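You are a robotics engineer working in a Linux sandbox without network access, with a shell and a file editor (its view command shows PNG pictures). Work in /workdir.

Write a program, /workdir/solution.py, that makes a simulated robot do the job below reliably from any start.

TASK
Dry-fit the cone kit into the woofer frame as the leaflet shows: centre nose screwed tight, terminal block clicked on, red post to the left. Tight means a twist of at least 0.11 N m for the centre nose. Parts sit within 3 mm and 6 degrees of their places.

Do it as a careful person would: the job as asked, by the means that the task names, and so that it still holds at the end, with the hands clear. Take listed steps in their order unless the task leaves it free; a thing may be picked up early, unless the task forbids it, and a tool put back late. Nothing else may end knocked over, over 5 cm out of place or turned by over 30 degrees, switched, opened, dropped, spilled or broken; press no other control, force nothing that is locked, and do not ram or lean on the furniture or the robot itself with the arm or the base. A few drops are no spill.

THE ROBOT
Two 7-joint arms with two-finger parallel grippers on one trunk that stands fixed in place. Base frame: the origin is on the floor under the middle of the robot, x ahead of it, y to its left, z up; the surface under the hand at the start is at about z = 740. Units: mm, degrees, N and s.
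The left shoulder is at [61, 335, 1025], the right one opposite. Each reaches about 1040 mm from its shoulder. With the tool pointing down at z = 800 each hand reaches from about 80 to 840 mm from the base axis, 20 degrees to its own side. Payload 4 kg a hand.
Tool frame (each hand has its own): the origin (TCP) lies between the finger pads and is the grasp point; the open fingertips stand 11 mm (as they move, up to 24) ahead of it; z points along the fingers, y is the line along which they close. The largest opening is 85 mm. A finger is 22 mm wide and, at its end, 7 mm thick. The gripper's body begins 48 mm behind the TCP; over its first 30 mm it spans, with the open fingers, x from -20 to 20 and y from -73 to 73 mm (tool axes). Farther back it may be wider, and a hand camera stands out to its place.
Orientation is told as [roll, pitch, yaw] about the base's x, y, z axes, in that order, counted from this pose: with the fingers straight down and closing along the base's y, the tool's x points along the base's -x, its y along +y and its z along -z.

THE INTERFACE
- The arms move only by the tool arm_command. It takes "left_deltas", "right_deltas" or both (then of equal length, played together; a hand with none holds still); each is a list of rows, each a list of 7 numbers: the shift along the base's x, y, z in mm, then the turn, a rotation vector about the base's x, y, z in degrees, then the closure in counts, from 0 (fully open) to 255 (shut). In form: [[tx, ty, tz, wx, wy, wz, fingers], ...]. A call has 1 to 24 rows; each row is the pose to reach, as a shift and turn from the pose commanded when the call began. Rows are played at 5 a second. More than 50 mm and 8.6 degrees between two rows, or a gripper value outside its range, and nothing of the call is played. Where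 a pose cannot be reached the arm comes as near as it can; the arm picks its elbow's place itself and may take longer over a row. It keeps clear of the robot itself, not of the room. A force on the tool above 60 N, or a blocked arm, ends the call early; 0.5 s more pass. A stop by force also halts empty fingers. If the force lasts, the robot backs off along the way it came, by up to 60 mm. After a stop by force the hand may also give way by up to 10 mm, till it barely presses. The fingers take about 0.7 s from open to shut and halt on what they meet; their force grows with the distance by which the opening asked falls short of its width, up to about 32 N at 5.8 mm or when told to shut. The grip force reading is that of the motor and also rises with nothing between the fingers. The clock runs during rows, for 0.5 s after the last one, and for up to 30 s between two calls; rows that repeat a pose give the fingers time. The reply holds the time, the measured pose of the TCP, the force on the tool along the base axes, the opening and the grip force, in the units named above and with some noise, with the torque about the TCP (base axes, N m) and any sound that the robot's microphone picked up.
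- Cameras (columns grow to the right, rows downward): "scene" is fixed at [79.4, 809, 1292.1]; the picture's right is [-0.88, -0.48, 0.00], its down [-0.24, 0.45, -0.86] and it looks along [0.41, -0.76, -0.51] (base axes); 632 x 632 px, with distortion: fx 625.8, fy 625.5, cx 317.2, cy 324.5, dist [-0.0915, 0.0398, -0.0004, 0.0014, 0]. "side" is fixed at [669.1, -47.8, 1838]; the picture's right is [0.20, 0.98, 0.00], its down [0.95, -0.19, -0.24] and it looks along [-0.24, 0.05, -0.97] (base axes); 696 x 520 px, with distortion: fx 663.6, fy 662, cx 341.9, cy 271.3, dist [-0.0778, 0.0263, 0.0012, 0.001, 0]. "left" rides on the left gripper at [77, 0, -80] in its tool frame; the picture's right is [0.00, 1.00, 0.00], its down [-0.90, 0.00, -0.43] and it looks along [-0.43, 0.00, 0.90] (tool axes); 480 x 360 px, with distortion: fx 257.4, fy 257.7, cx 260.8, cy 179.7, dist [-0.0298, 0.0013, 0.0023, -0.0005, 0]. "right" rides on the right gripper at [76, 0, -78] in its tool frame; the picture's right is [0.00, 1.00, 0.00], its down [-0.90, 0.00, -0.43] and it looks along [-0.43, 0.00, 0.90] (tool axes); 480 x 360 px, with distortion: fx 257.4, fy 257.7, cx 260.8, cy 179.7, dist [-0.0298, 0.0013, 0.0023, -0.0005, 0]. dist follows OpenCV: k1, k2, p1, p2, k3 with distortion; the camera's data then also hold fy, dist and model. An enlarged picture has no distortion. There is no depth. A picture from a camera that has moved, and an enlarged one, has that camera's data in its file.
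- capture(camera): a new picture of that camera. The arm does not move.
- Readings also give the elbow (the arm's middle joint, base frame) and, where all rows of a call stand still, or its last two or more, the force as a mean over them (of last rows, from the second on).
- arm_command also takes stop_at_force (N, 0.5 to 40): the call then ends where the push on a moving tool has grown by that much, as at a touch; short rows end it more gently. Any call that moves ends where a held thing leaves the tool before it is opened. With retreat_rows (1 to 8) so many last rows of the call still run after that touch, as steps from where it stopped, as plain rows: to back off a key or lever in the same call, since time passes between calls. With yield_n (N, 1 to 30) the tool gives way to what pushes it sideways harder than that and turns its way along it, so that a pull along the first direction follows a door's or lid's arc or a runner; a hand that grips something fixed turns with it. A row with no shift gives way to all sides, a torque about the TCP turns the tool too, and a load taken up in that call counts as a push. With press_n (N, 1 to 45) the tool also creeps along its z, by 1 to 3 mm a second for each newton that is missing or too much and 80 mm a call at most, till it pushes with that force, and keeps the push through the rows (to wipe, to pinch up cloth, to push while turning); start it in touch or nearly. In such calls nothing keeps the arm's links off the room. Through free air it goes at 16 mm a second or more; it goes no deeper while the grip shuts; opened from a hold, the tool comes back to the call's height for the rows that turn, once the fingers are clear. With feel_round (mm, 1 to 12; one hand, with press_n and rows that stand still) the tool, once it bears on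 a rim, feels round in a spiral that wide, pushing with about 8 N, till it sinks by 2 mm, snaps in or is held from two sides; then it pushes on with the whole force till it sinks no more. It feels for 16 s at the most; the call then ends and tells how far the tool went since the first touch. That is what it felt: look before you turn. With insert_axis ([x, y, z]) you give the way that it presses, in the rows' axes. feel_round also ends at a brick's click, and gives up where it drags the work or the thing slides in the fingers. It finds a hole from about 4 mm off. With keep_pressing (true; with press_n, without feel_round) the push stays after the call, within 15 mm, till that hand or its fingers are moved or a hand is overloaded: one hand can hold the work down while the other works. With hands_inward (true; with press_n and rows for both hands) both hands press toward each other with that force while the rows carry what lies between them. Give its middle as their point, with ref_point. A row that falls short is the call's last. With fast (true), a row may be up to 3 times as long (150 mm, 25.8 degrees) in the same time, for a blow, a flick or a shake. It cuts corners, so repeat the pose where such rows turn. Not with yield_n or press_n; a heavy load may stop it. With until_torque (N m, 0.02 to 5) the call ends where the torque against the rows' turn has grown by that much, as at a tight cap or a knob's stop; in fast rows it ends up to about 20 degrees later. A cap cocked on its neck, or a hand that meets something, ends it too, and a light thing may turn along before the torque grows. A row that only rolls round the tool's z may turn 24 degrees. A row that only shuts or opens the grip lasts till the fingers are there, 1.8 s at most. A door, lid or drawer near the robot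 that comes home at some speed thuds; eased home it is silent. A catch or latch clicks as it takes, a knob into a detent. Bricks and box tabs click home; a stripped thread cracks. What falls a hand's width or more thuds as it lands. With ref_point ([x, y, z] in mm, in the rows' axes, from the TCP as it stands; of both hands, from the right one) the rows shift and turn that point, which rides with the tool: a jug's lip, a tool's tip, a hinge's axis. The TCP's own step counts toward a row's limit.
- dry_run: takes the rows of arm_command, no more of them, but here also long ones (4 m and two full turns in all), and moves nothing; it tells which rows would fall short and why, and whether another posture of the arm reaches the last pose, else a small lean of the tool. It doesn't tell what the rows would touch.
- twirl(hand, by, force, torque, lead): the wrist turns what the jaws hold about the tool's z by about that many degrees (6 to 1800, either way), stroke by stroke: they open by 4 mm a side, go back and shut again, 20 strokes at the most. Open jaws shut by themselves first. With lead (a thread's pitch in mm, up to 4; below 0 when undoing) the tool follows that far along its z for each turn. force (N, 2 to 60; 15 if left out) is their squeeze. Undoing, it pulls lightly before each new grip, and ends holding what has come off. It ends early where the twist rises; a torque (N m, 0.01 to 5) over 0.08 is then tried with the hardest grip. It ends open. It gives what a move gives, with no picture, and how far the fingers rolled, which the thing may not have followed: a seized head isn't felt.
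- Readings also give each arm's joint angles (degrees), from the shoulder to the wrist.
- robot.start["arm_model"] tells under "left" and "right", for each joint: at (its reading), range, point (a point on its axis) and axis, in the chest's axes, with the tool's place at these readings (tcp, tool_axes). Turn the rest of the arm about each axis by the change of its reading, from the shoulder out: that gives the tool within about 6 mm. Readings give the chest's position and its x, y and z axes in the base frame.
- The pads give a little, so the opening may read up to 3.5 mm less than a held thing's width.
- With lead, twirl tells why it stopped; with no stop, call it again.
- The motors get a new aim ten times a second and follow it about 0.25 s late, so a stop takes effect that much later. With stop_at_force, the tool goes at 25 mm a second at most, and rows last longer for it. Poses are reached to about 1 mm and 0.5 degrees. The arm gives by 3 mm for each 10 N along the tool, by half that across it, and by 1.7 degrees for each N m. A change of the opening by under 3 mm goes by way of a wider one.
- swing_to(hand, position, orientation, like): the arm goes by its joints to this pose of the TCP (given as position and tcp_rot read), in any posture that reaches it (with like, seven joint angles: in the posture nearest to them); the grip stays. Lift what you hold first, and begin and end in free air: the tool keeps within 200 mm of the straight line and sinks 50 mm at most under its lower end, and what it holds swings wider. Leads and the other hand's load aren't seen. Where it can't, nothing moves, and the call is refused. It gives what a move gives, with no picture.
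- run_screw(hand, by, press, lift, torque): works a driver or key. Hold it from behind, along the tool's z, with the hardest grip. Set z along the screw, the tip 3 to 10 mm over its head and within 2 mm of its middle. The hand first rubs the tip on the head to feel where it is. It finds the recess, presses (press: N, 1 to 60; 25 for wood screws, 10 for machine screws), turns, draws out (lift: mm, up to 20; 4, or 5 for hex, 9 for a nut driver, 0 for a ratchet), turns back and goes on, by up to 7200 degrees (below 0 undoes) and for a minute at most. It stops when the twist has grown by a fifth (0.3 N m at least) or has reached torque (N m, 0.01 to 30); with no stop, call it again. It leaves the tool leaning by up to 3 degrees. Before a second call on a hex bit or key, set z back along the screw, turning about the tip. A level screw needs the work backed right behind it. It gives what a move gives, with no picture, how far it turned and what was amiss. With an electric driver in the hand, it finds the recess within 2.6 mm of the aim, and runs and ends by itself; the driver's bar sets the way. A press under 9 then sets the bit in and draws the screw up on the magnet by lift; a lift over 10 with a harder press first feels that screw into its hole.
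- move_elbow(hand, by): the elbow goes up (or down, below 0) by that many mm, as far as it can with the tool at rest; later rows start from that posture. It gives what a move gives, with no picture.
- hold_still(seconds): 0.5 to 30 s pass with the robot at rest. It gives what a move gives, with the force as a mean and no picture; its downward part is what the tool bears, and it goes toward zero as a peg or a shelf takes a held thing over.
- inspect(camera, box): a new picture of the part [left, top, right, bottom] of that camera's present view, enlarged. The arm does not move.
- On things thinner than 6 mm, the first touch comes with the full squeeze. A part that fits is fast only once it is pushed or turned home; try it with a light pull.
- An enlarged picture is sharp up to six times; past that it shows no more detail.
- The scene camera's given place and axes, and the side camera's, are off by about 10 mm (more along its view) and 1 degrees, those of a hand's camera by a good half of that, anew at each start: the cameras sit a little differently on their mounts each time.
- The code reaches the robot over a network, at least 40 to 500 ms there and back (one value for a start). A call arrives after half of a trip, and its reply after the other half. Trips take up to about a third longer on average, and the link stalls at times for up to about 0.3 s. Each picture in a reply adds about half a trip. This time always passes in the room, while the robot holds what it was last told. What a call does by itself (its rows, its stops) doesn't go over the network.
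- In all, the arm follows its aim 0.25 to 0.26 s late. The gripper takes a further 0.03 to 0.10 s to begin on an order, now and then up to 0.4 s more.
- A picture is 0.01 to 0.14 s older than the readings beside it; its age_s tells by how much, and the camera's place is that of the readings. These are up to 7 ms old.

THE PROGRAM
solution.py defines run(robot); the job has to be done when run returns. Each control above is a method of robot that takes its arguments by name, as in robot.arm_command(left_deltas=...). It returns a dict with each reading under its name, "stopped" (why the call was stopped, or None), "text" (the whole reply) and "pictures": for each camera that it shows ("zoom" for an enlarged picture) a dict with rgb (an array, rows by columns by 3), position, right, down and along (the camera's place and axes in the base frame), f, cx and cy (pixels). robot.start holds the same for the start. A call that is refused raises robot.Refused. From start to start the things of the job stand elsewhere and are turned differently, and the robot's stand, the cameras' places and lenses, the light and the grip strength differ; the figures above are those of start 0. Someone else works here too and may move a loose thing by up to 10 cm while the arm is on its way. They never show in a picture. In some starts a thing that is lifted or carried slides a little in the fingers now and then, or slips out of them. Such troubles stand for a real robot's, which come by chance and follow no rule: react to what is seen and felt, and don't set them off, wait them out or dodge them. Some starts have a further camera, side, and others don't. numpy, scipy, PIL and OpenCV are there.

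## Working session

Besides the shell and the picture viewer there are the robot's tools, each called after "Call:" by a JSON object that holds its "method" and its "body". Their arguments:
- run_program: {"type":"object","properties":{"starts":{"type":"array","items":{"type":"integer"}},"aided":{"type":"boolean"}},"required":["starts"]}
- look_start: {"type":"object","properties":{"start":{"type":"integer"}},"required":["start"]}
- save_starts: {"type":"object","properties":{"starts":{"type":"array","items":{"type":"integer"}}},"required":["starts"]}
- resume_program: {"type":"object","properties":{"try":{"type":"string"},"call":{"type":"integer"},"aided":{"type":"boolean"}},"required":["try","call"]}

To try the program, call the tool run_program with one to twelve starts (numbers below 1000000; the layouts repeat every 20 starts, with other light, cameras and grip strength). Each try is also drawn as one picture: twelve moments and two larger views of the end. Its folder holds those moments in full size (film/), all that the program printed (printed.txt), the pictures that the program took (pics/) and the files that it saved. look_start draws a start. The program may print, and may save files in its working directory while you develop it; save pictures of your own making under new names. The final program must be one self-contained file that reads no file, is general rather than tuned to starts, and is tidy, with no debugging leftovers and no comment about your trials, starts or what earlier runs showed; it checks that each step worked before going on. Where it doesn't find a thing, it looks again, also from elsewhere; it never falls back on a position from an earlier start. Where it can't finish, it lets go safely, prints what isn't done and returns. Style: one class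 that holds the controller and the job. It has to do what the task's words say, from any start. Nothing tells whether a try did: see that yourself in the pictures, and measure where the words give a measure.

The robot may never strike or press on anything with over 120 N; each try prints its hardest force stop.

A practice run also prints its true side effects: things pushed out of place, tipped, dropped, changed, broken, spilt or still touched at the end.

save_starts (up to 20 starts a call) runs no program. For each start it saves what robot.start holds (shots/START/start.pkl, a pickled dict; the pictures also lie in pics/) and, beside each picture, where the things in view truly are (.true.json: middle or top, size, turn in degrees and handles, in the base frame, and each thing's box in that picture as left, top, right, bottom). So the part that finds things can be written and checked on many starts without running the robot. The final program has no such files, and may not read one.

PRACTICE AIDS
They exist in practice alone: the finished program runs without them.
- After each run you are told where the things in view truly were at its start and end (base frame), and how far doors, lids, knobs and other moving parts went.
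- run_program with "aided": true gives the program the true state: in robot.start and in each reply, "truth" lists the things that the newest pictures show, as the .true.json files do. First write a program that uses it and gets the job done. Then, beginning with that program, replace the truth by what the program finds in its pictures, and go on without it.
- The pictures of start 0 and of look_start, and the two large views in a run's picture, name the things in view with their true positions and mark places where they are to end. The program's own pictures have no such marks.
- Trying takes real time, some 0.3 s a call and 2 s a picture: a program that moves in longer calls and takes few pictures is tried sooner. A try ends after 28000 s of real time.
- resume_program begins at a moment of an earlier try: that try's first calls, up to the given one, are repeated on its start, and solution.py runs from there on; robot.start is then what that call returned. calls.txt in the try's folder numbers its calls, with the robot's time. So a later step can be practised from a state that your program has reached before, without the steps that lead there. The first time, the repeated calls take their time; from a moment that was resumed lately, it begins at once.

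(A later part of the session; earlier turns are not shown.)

```bash
cd /workdir && sed -n 1,520p src/p3.py
```

```text
# ---------------------------------------------------------------- the hand's shape

def print(*a, say=print, **k):  #D
    say(*a, file=open('dbg.txt', 'a'), **k)  #D
    if str(a[0])[:2] in ('##', 'Th', 'St'): say(*a, **k)  #D
SIDE = {"left": 1, "right": -1}
OTHER = {"left": "right", "right": "left"}
WRIST_BEHIND_TCP = 309.5
WRIST_NEAREST, WRIST_FARTHEST = 245.0, 722.0      # from the shoulder
FINGER_HALF_WIDTH = 11.0
EASY_POSTURE = [5, 15, -10, 80, 3, 85, 80]        # joint angles: elbow up, wrist in the middle of its range


def tip_reach(opening):
    """How far the fingertips stand ahead of the TCP."""
    return np.interp(opening, [0, 9, 18, 35, 52, 70, 85], [24.0, 24.4, 24.2, 23.2, 20.6, 16.2, 11.0])


def wrist_of(tool):
    return apply(tool, [0, 0, -WRIST_BEHIND_TCP])


def hand_boxes(opening):
    """The hand in tool axes, as boxes with rounded edges: low corner, high corner and radius."""
    inner, tip, half = opening / 2, tip_reach(opening), FINGER_HALF_WIDTH
    link, knuckle = inner + 31, max(inner + 31, 67)
    return [((-half, inner, tip - 40), (half, inner + 8, tip), 0),
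            ((-half, -inner - 8, tip - 40), (half, -inner, tip), 0),
            ((-18, -inner - 22, -50), (18, inner + 22, tip - 36), 0),
            ((-18, -link, -50), (18, link, tip - 44), 0),
            ((-18, -(link + knuckle) / 2, -60), (18, (link + knuckle) / 2, -36), 0),
            ((-20, -knuckle, -90), (20, knuckle, -50), 0),
            ((0, 0, -400), (0, 0, -118), 47),
            ((82, 0, -90), (82, 0, -90), 22),
            ((40, -46, -175), (72, 46, -140), 0),
            ((-62, -20, -135), (-40, 20, -90), 0)]


def clearance(tool, boxes, obstacles):
    """The least distance between boxes that ride on the tool and the obstacles' points."""
    points = apply(np.linalg.inv(tool), obstacles)
    return min(norm(points - np.clip(points, low, high)).min() - radius for low, high, radius in boxes)


def lowest(tool, boxes):
    """The height of the lowest point of boxes that ride on the tool."""
    return tool[2, 3] + min(np.minimum(tool[2, :3] * low, tool[2, :3] * high).sum() - radius
                            for low, high, radius in boxes)


def leaflet_body():
    """Points on the leaning board and on the two open ends of its stand."""
    sheet = cuboid((0, -LEAFLET_HALF_WIDTH, 0), (LEAFLET_SLOPE[0], LEAFLET_HALF_WIDTH, 0), 9.0)
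    sheet[:, 2] = sheet[:, 0] * LEAFLET_SLOPE[2] / LEAFLET_SLOPE[0]
    ends = sheet[abs(sheet[:, 1]) == LEAFLET_HALF_WIDTH]
    return np.vstack([sheet, *(ends * [1, 1, share] for share in np.arange(0, 1, 0.1))])


def coordinates(tool, near):
    """A tool pose as x, y, z, yaw, pitch and roll, with the yaw wound to within half a turn of near."""
    roll, pitch, yaw = Rotation.from_matrix(tool[:3, :3] @ TOOL_DOWN).as_euler("xyz", degrees=True)
    return np.array([*tool[:3, 3], near + wrapped(yaw - near), pitch, roll])


def tool_at(point):
    return tool_pose(point[:3], *point[3:])


def grip_pose(part, yaw, pitch=0.0, roll=0.0):
    """The tool pose, in the part's axes, that grips it at its origin; leaning, the tips keep off the table."""
    tool = tool_pose([0, 0, part.tips], yaw, pitch, roll) @ pose_of([0, 0, -tip_reach(part.width)])
    fingers = hand_boxes(part.width + part.spare)[:2]
    return shifted(tool, max(0, part.tips - 2 - lowest(tool, fingers)) * UP)


def grips_for(part, manner):
    """Ways to grip a part, in its own axes, each with a cost that is zero for the plain ones.

    The manner is "plain", "perched" for a part that lies askew on the frame, or "slanted" for a mere pinch.
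    """
    spots = [(np.eye(4), 0)]
    if part is ARC:
        spots += [(pose_of(ARC_MIDDLE * (heading(angle) - [1, 0, 0]), angle), 6 + abs(angle) / 6)
                  for angle in (-24.0, -12.0, 12.0, 24.0)]
    elif manner == "perched" and part.closing is not None:
        spots += [(pose_of(shift * heading(part.closing + 90.0)), abs(shift) / 2) for shift in (-14, -7, 7, 14)]
    yaws = range(0, 360, 15) if manner == "slanted" or part.closing is None else (part.closing + 90, part.closing - 90)
    if manner == "plain":
        leans = [(0, 0, 0)] + (part.closing is not None) * [(-20, 0, 16), (20, 0, 16), (0, -10, 17), (0, 10, 17)]
    else:
        pitches = (-45, -30, 30, 45) if manner == "slanted" else (-35, -20, 0, 20, 35)
        leans = [(pitch, 0, abs(pitch) * (0.2 if manner == "slanted" else 0.45)) for pitch in pitches]
    return [(spot @ grip_pose(part, yaw, pitch, roll), cost + lean_cost)
            for spot, cost in spots for yaw in yaws for pitch, roll, lean_cost in leans]


def backed_off(tool, by, manner):
    """A tool pose on the way in to a grip: straight above a plain one, else along the fingers."""
    return shifted(tool, by * (UP if manner == "plain" else -tool[:3, 2]))


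def thing(part, pose, quality=1.0):
    return SimpleNamespace(part=part, pose=pose, quality=quality)


def body_of(item):
    return apply(item.pose, item.part.body)


# ---------------------------------------------------------------- the robot and its job

GENTLE, FIRM = 3.0, 7.5                           # by how much the opening falls short: to carry, to push
PINCH_SPARE = 32.0                                # the extra opening for a part that lies askew to the fingers
BLOCKED = -70.0                                   # a grip with less merit can't be had
THREAD_PITCH, THREAD_TURNS = 1.0, 5.9
NOSE_TORQUE, NOSE_TORQUE_ENOUGH = 0.18, 0.13      # N m
SELF_SEATING = (COIL, SPIDER, WOOFER, TREBLE)     # once over the centre post, they drop into their seats


class WooferJob:
    """The controller and the job. A RuntimeError means that the job cannot go on."""

    def __init__(self, robot):
        start = robot.start
        self.robot, self.state = robot, start
        self.aim = {hand: self.reading(hand) for hand in SIDE}
        self.opening = {hand: 85.0 for hand in SIDE}
        self.mount = {hand: np.zeros(6) for hand in SIDE}
        self.balance = {hand: np.ones(3) for hand in SIDE}
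        self.camera_seat = {hand: np.linalg.inv(self.tool(hand)) @ self.view_of(hand, start["pictures"][hand]).given
                            for hand in SIDE}
        self.shoulder = {hand: np.add(start["chest position"], start["arm_model"][hand]["point"][1]) for hand in SIDE}
        self.hand = None            # the hand at work; the other one is parked
        self.load = None            # the part in its fingers, in tool axes
        self.loose = []             # the parts still to be fitted, in the base frame
        self.fitted = []            # the parts in place, in the frame's axes
        self.frame = {}             # the frame's pose as each hand's own readings give it
        self.fixtures = np.zeros((0, 3))
        self.table = None           # the corners of an area that is surely table
        self.bad_grips = []         # hands and tool poses that did not get their part
        self.sounds = ""
        np.set_printoptions(suppress=True, linewidth=200)  #D

    # ------------------------------------------------------------ moving

    def reading(self, hand):
        """The measured tool pose. Its yaw counts whole turns of the wrist, as the last joint tells them."""
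        position = np.array(self.state[hand + "_position"], float)
        roll, pitch, yaw = self.state[hand + "_tcp_rot"]
        forearm = wrist_of(tool_pose(position, yaw, pitch, roll)) - self.state[hand + "_elbow"]
        last_joint = self.state[hand + "_joint angles"][6]
        wound = np.degrees(np.arctan2(forearm[1], forearm[0])) + SIDE[hand] * (180 - last_joint)
        return np.array([*position, wound + wrapped(yaw - wound), pitch, roll])

    def tool(self, hand):
        return tool_at(self.reading(hand))

    def easy_yaw(self, hand, position):
        """The yaw at which the wrist is in the middle of its range; it turns 155 degrees either way."""
        away = position - self.shoulder[hand]
        return np.degrees(np.arctan2(away[1], away[0])) + SIDE[hand] * 174

    def within_reach(self, hand, tool):
        """The tool pose, leaning about its TCP as far as the arm's reach makes necessary."""
        axis = np.cross(tool[:3, 3] - self.shoulder[hand], UP)
        lean = cv2.Rodrigues(np.radians(0.25) * axis / norm(axis))[0]
        tool = tool.copy()
        for _ in range(140):
            reach = norm(wrist_of(tool) - self.shoulder[hand])
            if WRIST_NEAREST <= reach <= WRIST_FARTHEST:
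                break
            tool[:3, :3] = (lean if reach > WRIST_FARTHEST else lean.T) @ tool[:3, :3]
        return tool

    def lean_for(self, hand, tool):
        return tilt_of(np.linalg.inv(tool) @ self.within_reach(hand, tool))

    def merit(self, hand, tool, boxes, obstacles, wish=None):
        """How good a tool pose is: its room up to 20 mm, less the lean and the turn that it takes."""
        leaning, easy = self.within_reach(hand, tool), self.easy_yaw(hand, tool[:3, 3])
        sideways, lean = np.degrees(norm((leaning - tool)[:3, 1:3].T))
        yaw = coordinates(tool, easy)[3]
        turn = abs(yaw - (self.aim[hand][3] if wish is None else wish))
        room = clearance(leaning, boxes, obstacles)
        return (min(room, 20) + 3 * min(room - 4, 0) - 0.01 * turn - 0.3 * lean - 2 * sideways
                - 100 * (room < 1 or abs(yaw - easy) > 156))

    def accept(self, reply):
        self.state = reply
        self.sounds += str(reply.get("heard") or "")

    def play(self, hand, path, **options):
        """Sends one call's rows and follows the commanded pose. True if nothing stopped the call."""
        start = self.aim[hand]
        closure = np.interp(self.opening[hand], [0, 9, 18.3, 35, 52.3, 85], [255, 230, 200, 150, 100, 0])
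        turns = [Rotation.from_matrix(tool_at(point)[:3, :3] @ tool_at(start)[:3, :3].T) for point in path]
        rows = [[*(point - start)[:3], *turn.as_rotvec(degrees=True), closure] for point, turn in zip(path, turns)]
        self.accept(self.robot.arm_command(**{hand + "_deltas": np.array(rows).tolist()}, **options))
        now, way, text = self.reading(hand), path[-1] - start, self.state["text"]
        if "row's line" in text and norm(way[:3]) > 1:
            self.aim[hand] = start + way * ((now - start)[:3] @ way[:3]) / (way[:3] @ way[:3])
        elif self.state["stopped"] or "commanded pose" in text:
            self.aim[hand] = now
            if not options or 'left the tool' in text: print('   STOP', hand, self.state['t'], now.round(1), self.state[hand + '_width'], self.state['stopped'], self.state.get('heard'))  #D
        elif "press_n" in options:
            self.aim[hand] = now - np.append(0.3 * self.state[hand + "_contact_force"][2] * UP, np.zeros(3))
        else:
            at_rest = len(path) > 1 and np.array_equal(path[-1], path[-2])
            self.aim[hand] = path[-1] + at_rest * np.where(abs(now - path[-1]) > 2.5, 1.0, 0.25) * (now - path[-1])
            if at_rest and abs(now - path[-1]).max() > 3.5: print('   OFF', hand, self.state['t'], (now - path[-1]).round(1), self.state[hand + '_joint angles'])  #D
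        self.ext = getattr(self, 'ext', [0, 0]); self.ext = [min(self.ext[0], self.state['right_elbow'][1]), max(self.ext[1], abs(self.state[hand + '_joint angles'][6]))]  #D
        return not self.state["stopped"]

    def raise_elbow(self, hand):
        """Brings the elbow back up where it has swung out to the side, toward a wall for example."""
        axis = wrist_of(self.tool(hand)) - self.shoulder[hand]
        axis /= norm(axis)
        upper_arm = self.state[hand + "_elbow"] - self.shoulder[hand]
        spoke = upper_arm - axis * (upper_arm @ axis)
        highest = norm(spoke) * norm(axis[:2])
        if spoke[2] < min(0.85 * highest, highest - 12):
            e = np.array(self.state[hand + '_elbow'])  #D
            self.accept(self.robot.move_elbow(hand=hand, by=highest - spoke[2] - 3))
            print('   ELBOW', hand, self.state['t'], e, round(highest - spoke[2]), self.state[hand + '_elbow'], (self.reading(hand) - self.aim[hand]).round(1), self.state['stopped'])  #D

    def is_twisted(self, hand):
        """Whether the shoulder or the wrist is turned over, so that the arm is near the end of its range."""
        angles = self.state[hand + "_joint angles"]
        return max(abs(angles[0]), abs(angles[4])) > 115

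    def restore_posture(self, hand):
        """Swings the arm into its easy posture, high above the table."""
        print('   UNFLIP', hand, self.state['t'], self.state[hand + '_joint angles'])  #D
        self.move(hand, np.array([*self.aim[hand][:2], 1080, self.aim[hand][3], 0, 0]))
        for aside in (250, 100, 400):
            with suppress(self.robot.Refused):
                self.accept(self.robot.swing_to(hand=hand, position=[450, SIDE[hand] * aside, 1080],
                                                orientation=[0, 0, SIDE[hand] * 90], like=EASY_POSTURE))
                break
        self.aim[hand] = self.reading(hand)
        print('   UNFLIPPED', aside, self.state['t'], self.state[hand + '_joint angles'], self.state['stopped'])  #D

    def move(self, hand, goal, step=38.0, rest=1, **options):
        """Goes straight to goal, a tool pose or its coordinates. True if nothing stopped it."""
        start = self.aim[hand]
        goal = coordinates(goal, start[3]) if goal.ndim == 2 else goal
        way = goal - start
        length = max(norm(way[:3]) / step, abs(way[3:]).sum() / 7.8)
        calls = int(max(length / 19, norm(way[:3]) / 340, norm(way[4:]) / 28)) + 1
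        count = int(length / calls) + 1
        speeds = np.ones(count) if options or length < 1 else np.array([0.4, *np.ones(count - 1), 0.45, 0.15])
        for call in range(calls):
            if norm((wrist_of(tool_at(goal)) - wrist_of(tool_at(start)))[:2]) > 60:
                self.raise_elbow(hand)
            shares = (call + np.cumsum(speeds) / speeds.sum()) / calls
            points = [start + share * way for share in shares]
            path = [coordinates(self.within_reach(hand, tool_at(point)), point[3]) for point in points]
            if not self.play(hand, path + path[-1:] * rest * (call == calls - 1), **options):
                return False
        return True

    def settle(self, hand, tool):
        """Goes to a tool pose close by, and again while the arm stands off to the side."""
        for _ in range(3):
            if not self.move(hand, tool, step=10) or norm((self.tool(hand) - tool)[:2, 3]) < 0.7:
                break

    def rise(self, hand, by, **options):
        return self.move(hand, shifted(tool_at(self.aim[hand]), by * UP), **options)

    def set_fingers(self, hand, opening):
        self.opening[hand] = opening
        self.play(hand, [self.aim[hand]])

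    def obstacles(self, hand, but=None):
        on_frame = np.vstack([FRAME_BODY, *map(body_of, self.fitted)])
        return np.vstack([self.fixtures, apply(self.frame[hand], on_frame),
                          *(body_of(item) for item in self.loose if item is not but)])

    def outline_of_hand(self, hand):
        boxes = hand_boxes(max(self.opening[hand], self.state[hand + "_width"]))
        if self.load:
            boxes.append((body_of(self.load).min(0), body_of(self.load).max(0), 0))
        return boxes

    def carrying_height(self, hand, tool):
        """The TCP's height at which the hand, turned like tool, passes over the frame and all on it."""
        top = max([POST_Z, *(body_of(item)[:, 2].max() for item in self.fitted)])
        return self.frame[hand][2, 3] + top + 22 + tool[2, 3] - lowest(tool, self.outline_of_hand(hand))

    def travel(self, hand, tool, rest=2):
        """Goes up, across and down to a tool pose, by the first way that keeps clear of all that is known.

        Below the carrying height it feels its way down. True if it got there.
        """
        if self.is_twisted(hand):
            self.restore_posture(hand)
        goal = coordinates(tool, self.easy_yaw(hand, tool[:3, 3]))
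        boxes, obstacles = self.outline_of_hand(hand), self.obstacles(hand)
        floor = max(self.carrying_height(hand, end) for end in (tool, self.tool(hand)))
        best, way = -np.inf, None
        for higher, nearer in ((0, 0), (0, 70), (60, 0), (60, 70), (0, 150), (60, 150), (190, 70)):
            first, last = (np.array([*end[:2], max(end[2], floor + higher), *end[3:]])
                           for end in (self.aim[hand], goal))
            detour = [np.array([max(min(end[0], 400), end[0] - nearer), *end[1:]]) for end in (first, last)]
            stops = [first, *detour, last]
            points = np.vstack([np.linspace(a, b, 24 if norm(b - a) else 1) for a, b in zip(stops, stops[1:])])
            room = np.array([clearance(tool_at(point), boxes, obstacles) for point in points])
            if room.min() > best:
                best, way = room.min(), stops
            if room.min() >= min(16, room[0] - 1, room[-1] - 1):
                break
        if best < 16 or higher or nearer: print('   way', higher, nearer, round(best))  #D
        for stop, before in zip(way, [self.aim[hand], *way]):
            if norm(stop - before) > 0.01 and not self.move(hand, stop, rest=rest * (norm(stop - goal) < 0.01)):
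                return False
        if way[-1][2] > goal[2] and not self.move(hand, goal, step=6, rest=rest, stop_at_force=6):
            return False
        return norm((self.reading(hand) - goal)[:3]) < 15

    def park(self, hand):
        self.opening[hand] = 85.0
        aside = np.clip(self.frame[hand][1, 3] + SIDE[hand] * 400, -420, 420)
        self.travel(hand, tool_pose([400, aside, 1010], SIDE[hand] * 90), rest=0)

    def take_turn(self, hand):
        """Lets this hand work, with the other one out of the way."""
        if self.hand != hand:
            self.park(OTHER[hand])
            self.hand = hand

    def misses_at(self, position):
        """The hand of each grip that was tried in vain near this place."""
        return [hand for hand, tool in self.bad_grips if norm((tool[:3, 3] - position)[:2]) < 40]

    def hand_for(self, position):
        """The hand that reaches this place and the frame with less lean, or else with less ado."""
        def effort(hand):
            away = (self.frame[hand][:3, 3] - self.shoulder[hand]) * [1, 1, 0]
            far_side = self.frame[hand][:3, 3] + ARC_MIDDLE * away / norm(away) + 105 * UP
            misses = self.misses_at(position).count(hand)
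            return (1000 * self.lean_for(hand, tool_pose(position + 30 * UP)) - SIDE[hand] * position[1]
                    + 300 * self.lean_for(hand, tool_pose(far_side)) + 200 * (hand != self.hand) + 900 * (misses // 2))

        return min(SIDE, key=effort)

    # ------------------------------------------------------------ looking

    def view_of(self, hand, picture):
        return make_view(picture, self.mount[hand], self.balance[hand])

    def zoom(self, hand, box):
        self.zooms = getattr(self, 'zooms', -1) + 1  #D
        reply = self.robot.inspect(camera=hand, box=[int(round(side)) for side in box])
        self.last_truth = reply.get('truth', [])  #D
        return reply["pictures"]["zoom"]

    def photo(self, hand, points, margin):
        """A view from the hand's camera, enlarged to show the points and so many mm round them."""
        whole = self.view_of(hand, self.robot.start["pictures"][hand])
        whole.pose = nudged(self.tool(hand) @ self.camera_seat[hand], self.mount[hand])
        size = np.array(whole.image.shape[1::-1], float)
        pixels = project(whole, points[:, None] + margin * heading(np.arange(0, 360, 30.0))).reshape(-1, 2)
        low, high = pixels.min(0), pixels.max(0)
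        half = size * np.clip(((high - low) / size).max(), 1 / 5, 1) / 2
        spot = np.clip((low + high) / 2, half, size - half)
        return self.view_of(hand, self.zoom(hand, [*(spot - half), *(spot + half)]))

    def look_at(self, hand, point, radius, distance, ahead, aside=0.0, pitch=0.0, yaw=None):
        """Takes the camera to where point lies that far off, so many degrees ahead and aside, for a view."""
        sight = np.array([-np.tan(np.radians(ahead)), np.tan(np.radians(aside)), 1.0])
        offset = distance * sight / norm(sight) + CAMERA_IN_TOOL
        yaw = self.aim[hand][3] if yaw is None else yaw
        self.opening[hand], obstacles = 85.0, self.obstacles(hand)
        tools = [tool_pose(point, yaw + turn, pitch) @ pose_of(-offset) for turn in np.arange(-180, 180, 15)]
        self.travel(hand, max(tools, key=lambda tool: self.merit(hand, tool, hand_boxes(85), obstacles, yaw)))
        return self.photo(hand, point[None], radius)

    def shade(self, hand, behind_load=False):
        """A test for points that the fingers, and if asked their load, hide from the camera."""
        tool, width = self.tool(hand), self.state[hand + "_width"]
        to_tool = np.linalg.inv(tool)

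        def hidden(view, points):
            shares = np.linspace(0, 0.8, 60)[:, None, None]
            x, y, z = np.moveaxis(apply(to_tool, points + shares * (view.pose[:3, 3] - points)), -1, 0)
            back = tip_reach(width) - z
            covered = ((abs(x) < 12.5 + 8 * (back > 36)) & (back > -1.5) & (abs(y) < width / 2 + 10 + 0.6 * back)
                       & (abs(y) > (width / 2 - 1) * (back < 45))).any(0)
            return covered | behind(view, points, apply(tool, body_of(self.load))) if behind_load else covered

        return hidden

    def survey(self):
        """Views of the whole table: each hand looks from its own side and from the middle."""
        views = {}
        for hand in SIDE:
            self.opening[hand] = 85.0
            self.rise(hand, max(0, 1000 - self.aim[hand][2]), rest=0)
            if self.is_twisted(hand):
                self.restore_posture(hand)
            self.move(hand, np.array([500, SIDE[hand] * 310, 1110, SIDE[hand] * 90, 0, 0]), rest=2)
        for hand in SIDE:
            pictures = []
            for aside in (310, 30):
                self.move(hand, np.array([500, SIDE[hand] * aside, 1110, SIDE[hand] * 90, 0, 0]), rest=2)
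                pictures += [self.zoom(hand, box) for box in ((0, 0, 330, 250), (150, 0, 480, 250))]
            if hand == "left":
                self.move(hand, np.array([400, 400, 1050, 90, 0, 0]), rest=0)
            table = [plan_view(view, np.array([500, view.pose[1, 3], TABLE_Z]), 130, 6)
                     for view in (self.view_of(hand, picture) for picture in pictures)]
            self.balance[hand] *= TABLE_RGB / np.median(np.vstack([colours[seen] for colours, _, seen in table]), 0)
            views[hand] = [self.view_of(hand, picture) for picture in pictures]
        self.hand = "right"
        return views

    def calibrate_hand(self, hand):
        """Finds how the hand's camera is mounted, from views of the empty frame. True if they agree."""
        self.take_turn(hand)
        views, sightings, middle = [], [], self.frame[hand][:3, 3]
        for yaw, distance, ahead, aside, pitch in ((70, 260, 14, -20, 0), (60, 210, 14, 20, 22), (150, 260, 14, 20, 0),
                                                   (210, 210, 14, -18, -10), (125, 165, 18, 0, 0)):
            view = self.look_at(hand, middle + RIM_Z * UP, 115, distance, ahead, aside, pitch, SIDE[hand] * yaw)
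            pose, quality = find_frame(view, middle, 36, EMPTY_FRAME, np.arange(0.86, 1.15, 0.04))
            self.qs = getattr(self, 'qs', []) + [round(float(quality), 2)]  #D
            if quality > 0.3:
                views.append(view)
                sightings.append(pose)
        if len(views) < 4:
            return False
        mount, frame, error = calibrate(views, sightings)
        print('MOUNT', hand, mount.round(2).tolist(), 'FRAME', frame[:3, 3].round(2).tolist(), round(yaw_of(frame), 2), round(error, 3), self.qs[-5:])  #D
        if error < 0.6:
            self.mount[hand], self.frame[hand] = mount, frame
        return error < 0.6

    def missing(self, part):
        known = sum(item.part.name == part.name for item in self.loose + self.fitted)
        return sum(step.name == part.name for step in STEPS) - known

    def forget(self, item):
        self.loose = [other for other in self.loose if other is not item]
        self.fitted = [other for other in self.fitted if other is not item]

    def note_parts(self, views, kinds):
        """Adds parts of these kinds that rest on the table to the loose ones, the best matches first."""
        frame = self.frame[self.hand][:3, 3]
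        found = [thing(part, pose, quality * part.trust) for part in kinds for view in views
                 for pose, quality in find_parts(view, part, frame[2]) if quality > 0.45]
        for item in sorted(found, key=lambda item: (item.part.name == NOSE.name, -item.quality)):
            spot, points = item.pose[:3, 3], body_of(item)[::4, None, :2]
            taken = any(norm(other.pose[:3, 3] - spot) < 12 or norm(points - body_of(other)[:, :2]).min() < 1.5
                        for other in self.loose)
            if self.missing(item.part) and not taken and norm(spot - frame) > 55 and abs(spot[1] - frame[1]) < 530:
                self.loose.append(item)

    def get_bearings(self):
        """Finds the frame and the leaflet, calibrates both cameras and lists the parts."""
        for _ in range(3):
            views = self.survey()
            both = views["left"] + views["right"]
            frame, quality = max((find_frame(view, np.array([500, 0, TABLE_Z]), 240, EMPTY_FRAME, (0.96, 1.0, 1.04))
                                  for view in both), key=lambda fit: fit[1])
            frame[2, 3] = TABLE_Z
            self.frame = {hand: frame for hand in SIDE}
            leaflet = find_leaflet(both, frame)
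            if leaflet is not None:
                self.fixtures = apply(leaflet, leaflet_body())
            if quality > 0.35 and all(self.calibrate_hand(hand) for hand in ("right", "left")):
                break
        else:
            raise RuntimeError("the frame was not found")
        for hand in SIDE:
            for view in views[hand]:
                view.pose = nudged(view.given, self.mount[hand])
        self.note_parts(both, KIT.values())
        self.table = cv2.convexHull(np.float32(self.obstacles(self.hand)[len(self.fixtures):, :2]))
        print('LOOSE', self.state['t'], [(i.part.name[:6], *i.pose[:2, 3].round().astype(int).tolist(), round(float(i.quality), 2)) for i in self.loose], leaflet is not None and leaflet[:2, 3].round())  #D

    def frame_model(self):
        """The frame as it looks now. The clamped treble cone and the block make up for the edges that are hidden."""
        edges = [FRAME.edges, *(placed(BLOCK.model, item.pose).edges for item in self.fitted if item.part is BLOCK)]
        if any(item.part is NOSE for item in self.fitted):
            edges.append(ring(TREBLE.radius, TREBLE.seat + TREBLE.height, -LIGHT, count=96))
        return shape(edges, covers=[body_of(item) for item in self.fitted if item.part in (NOSE, ARC)])

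    def update_frame(self, hand, pose):
        change = pose[:3, 3] - self.frame[hand][:3, 3]
        self.frame = {each: pose_of(self.frame[each][:3, 3] + change, yaw_of(pose)) for each in SIDE}

    def see_frame(self, hand, side=0):
        """Measures the frame anew with the empty hand, looking round for it if it has moved. Gives the view.

        The tab shows best at a side of the picture: side 0 takes the smaller turn of the hand, 1 the larger.
        """
        yaws = yaw_of(self.frame[hand]) + SIDE[hand] * np.array([90, 270])
        yaw = sorted(yaws, key=lambda each: abs(each - self.aim[hand][3]))[side]
        for attempt in range(4):
            if attempt:
                middle = self.frame[hand][:3, 3]
                view = self.look_at(hand, middle + RIM_Z * UP, 220, 320, 15, yaw=yaw + 90 * (attempt - 1))
                pose, quality = find_frame(view, middle, 130, self.frame_model(), yaws=range(-42, 43, 6))
                print('   wide frame', pose[:3, 3].round(1), yaw_of(pose).round(1), quality, self.picno('wide'))  #D
                if quality > 0.4:
                    self.update_frame(hand, pose)
            view = self.look_at(hand, self.frame[hand][:3, 3] + RIM_Z * UP, 112, 230, 15, yaw=yaw)
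            fits = [fit_model([view], self.frame_model(), self.frame[hand] @ pose_of([0, 0, 0], twist),
                              [4, 4, 0, 0, 0, 3], hidden=self.shade(hand)) for twist in (0, -4, 4, -9, 9)]
            pose, quality = max(fits, key=lambda fit: fit[1] - 0.02 * abs(yaw_of(fit[0]) - yaw_of(self.frame[hand])))
            self.dbg = f'frame q{quality:.2f} {(pose[:2, 3] - self.frame[hand][:2, 3]).round(1)} {yaw_of(pose):.1f}'  #D
            if quality > 0.45:
                self.update_frame(hand, pose)
                return view
            print('   ', self.dbg, self.picno('noframe'))  #D
        raise RuntimeError("the frame was lost from sight")

    def measure_frame(self, hand):
        """Sees where the frame stands under the load. False if it is not about where it was."""
```

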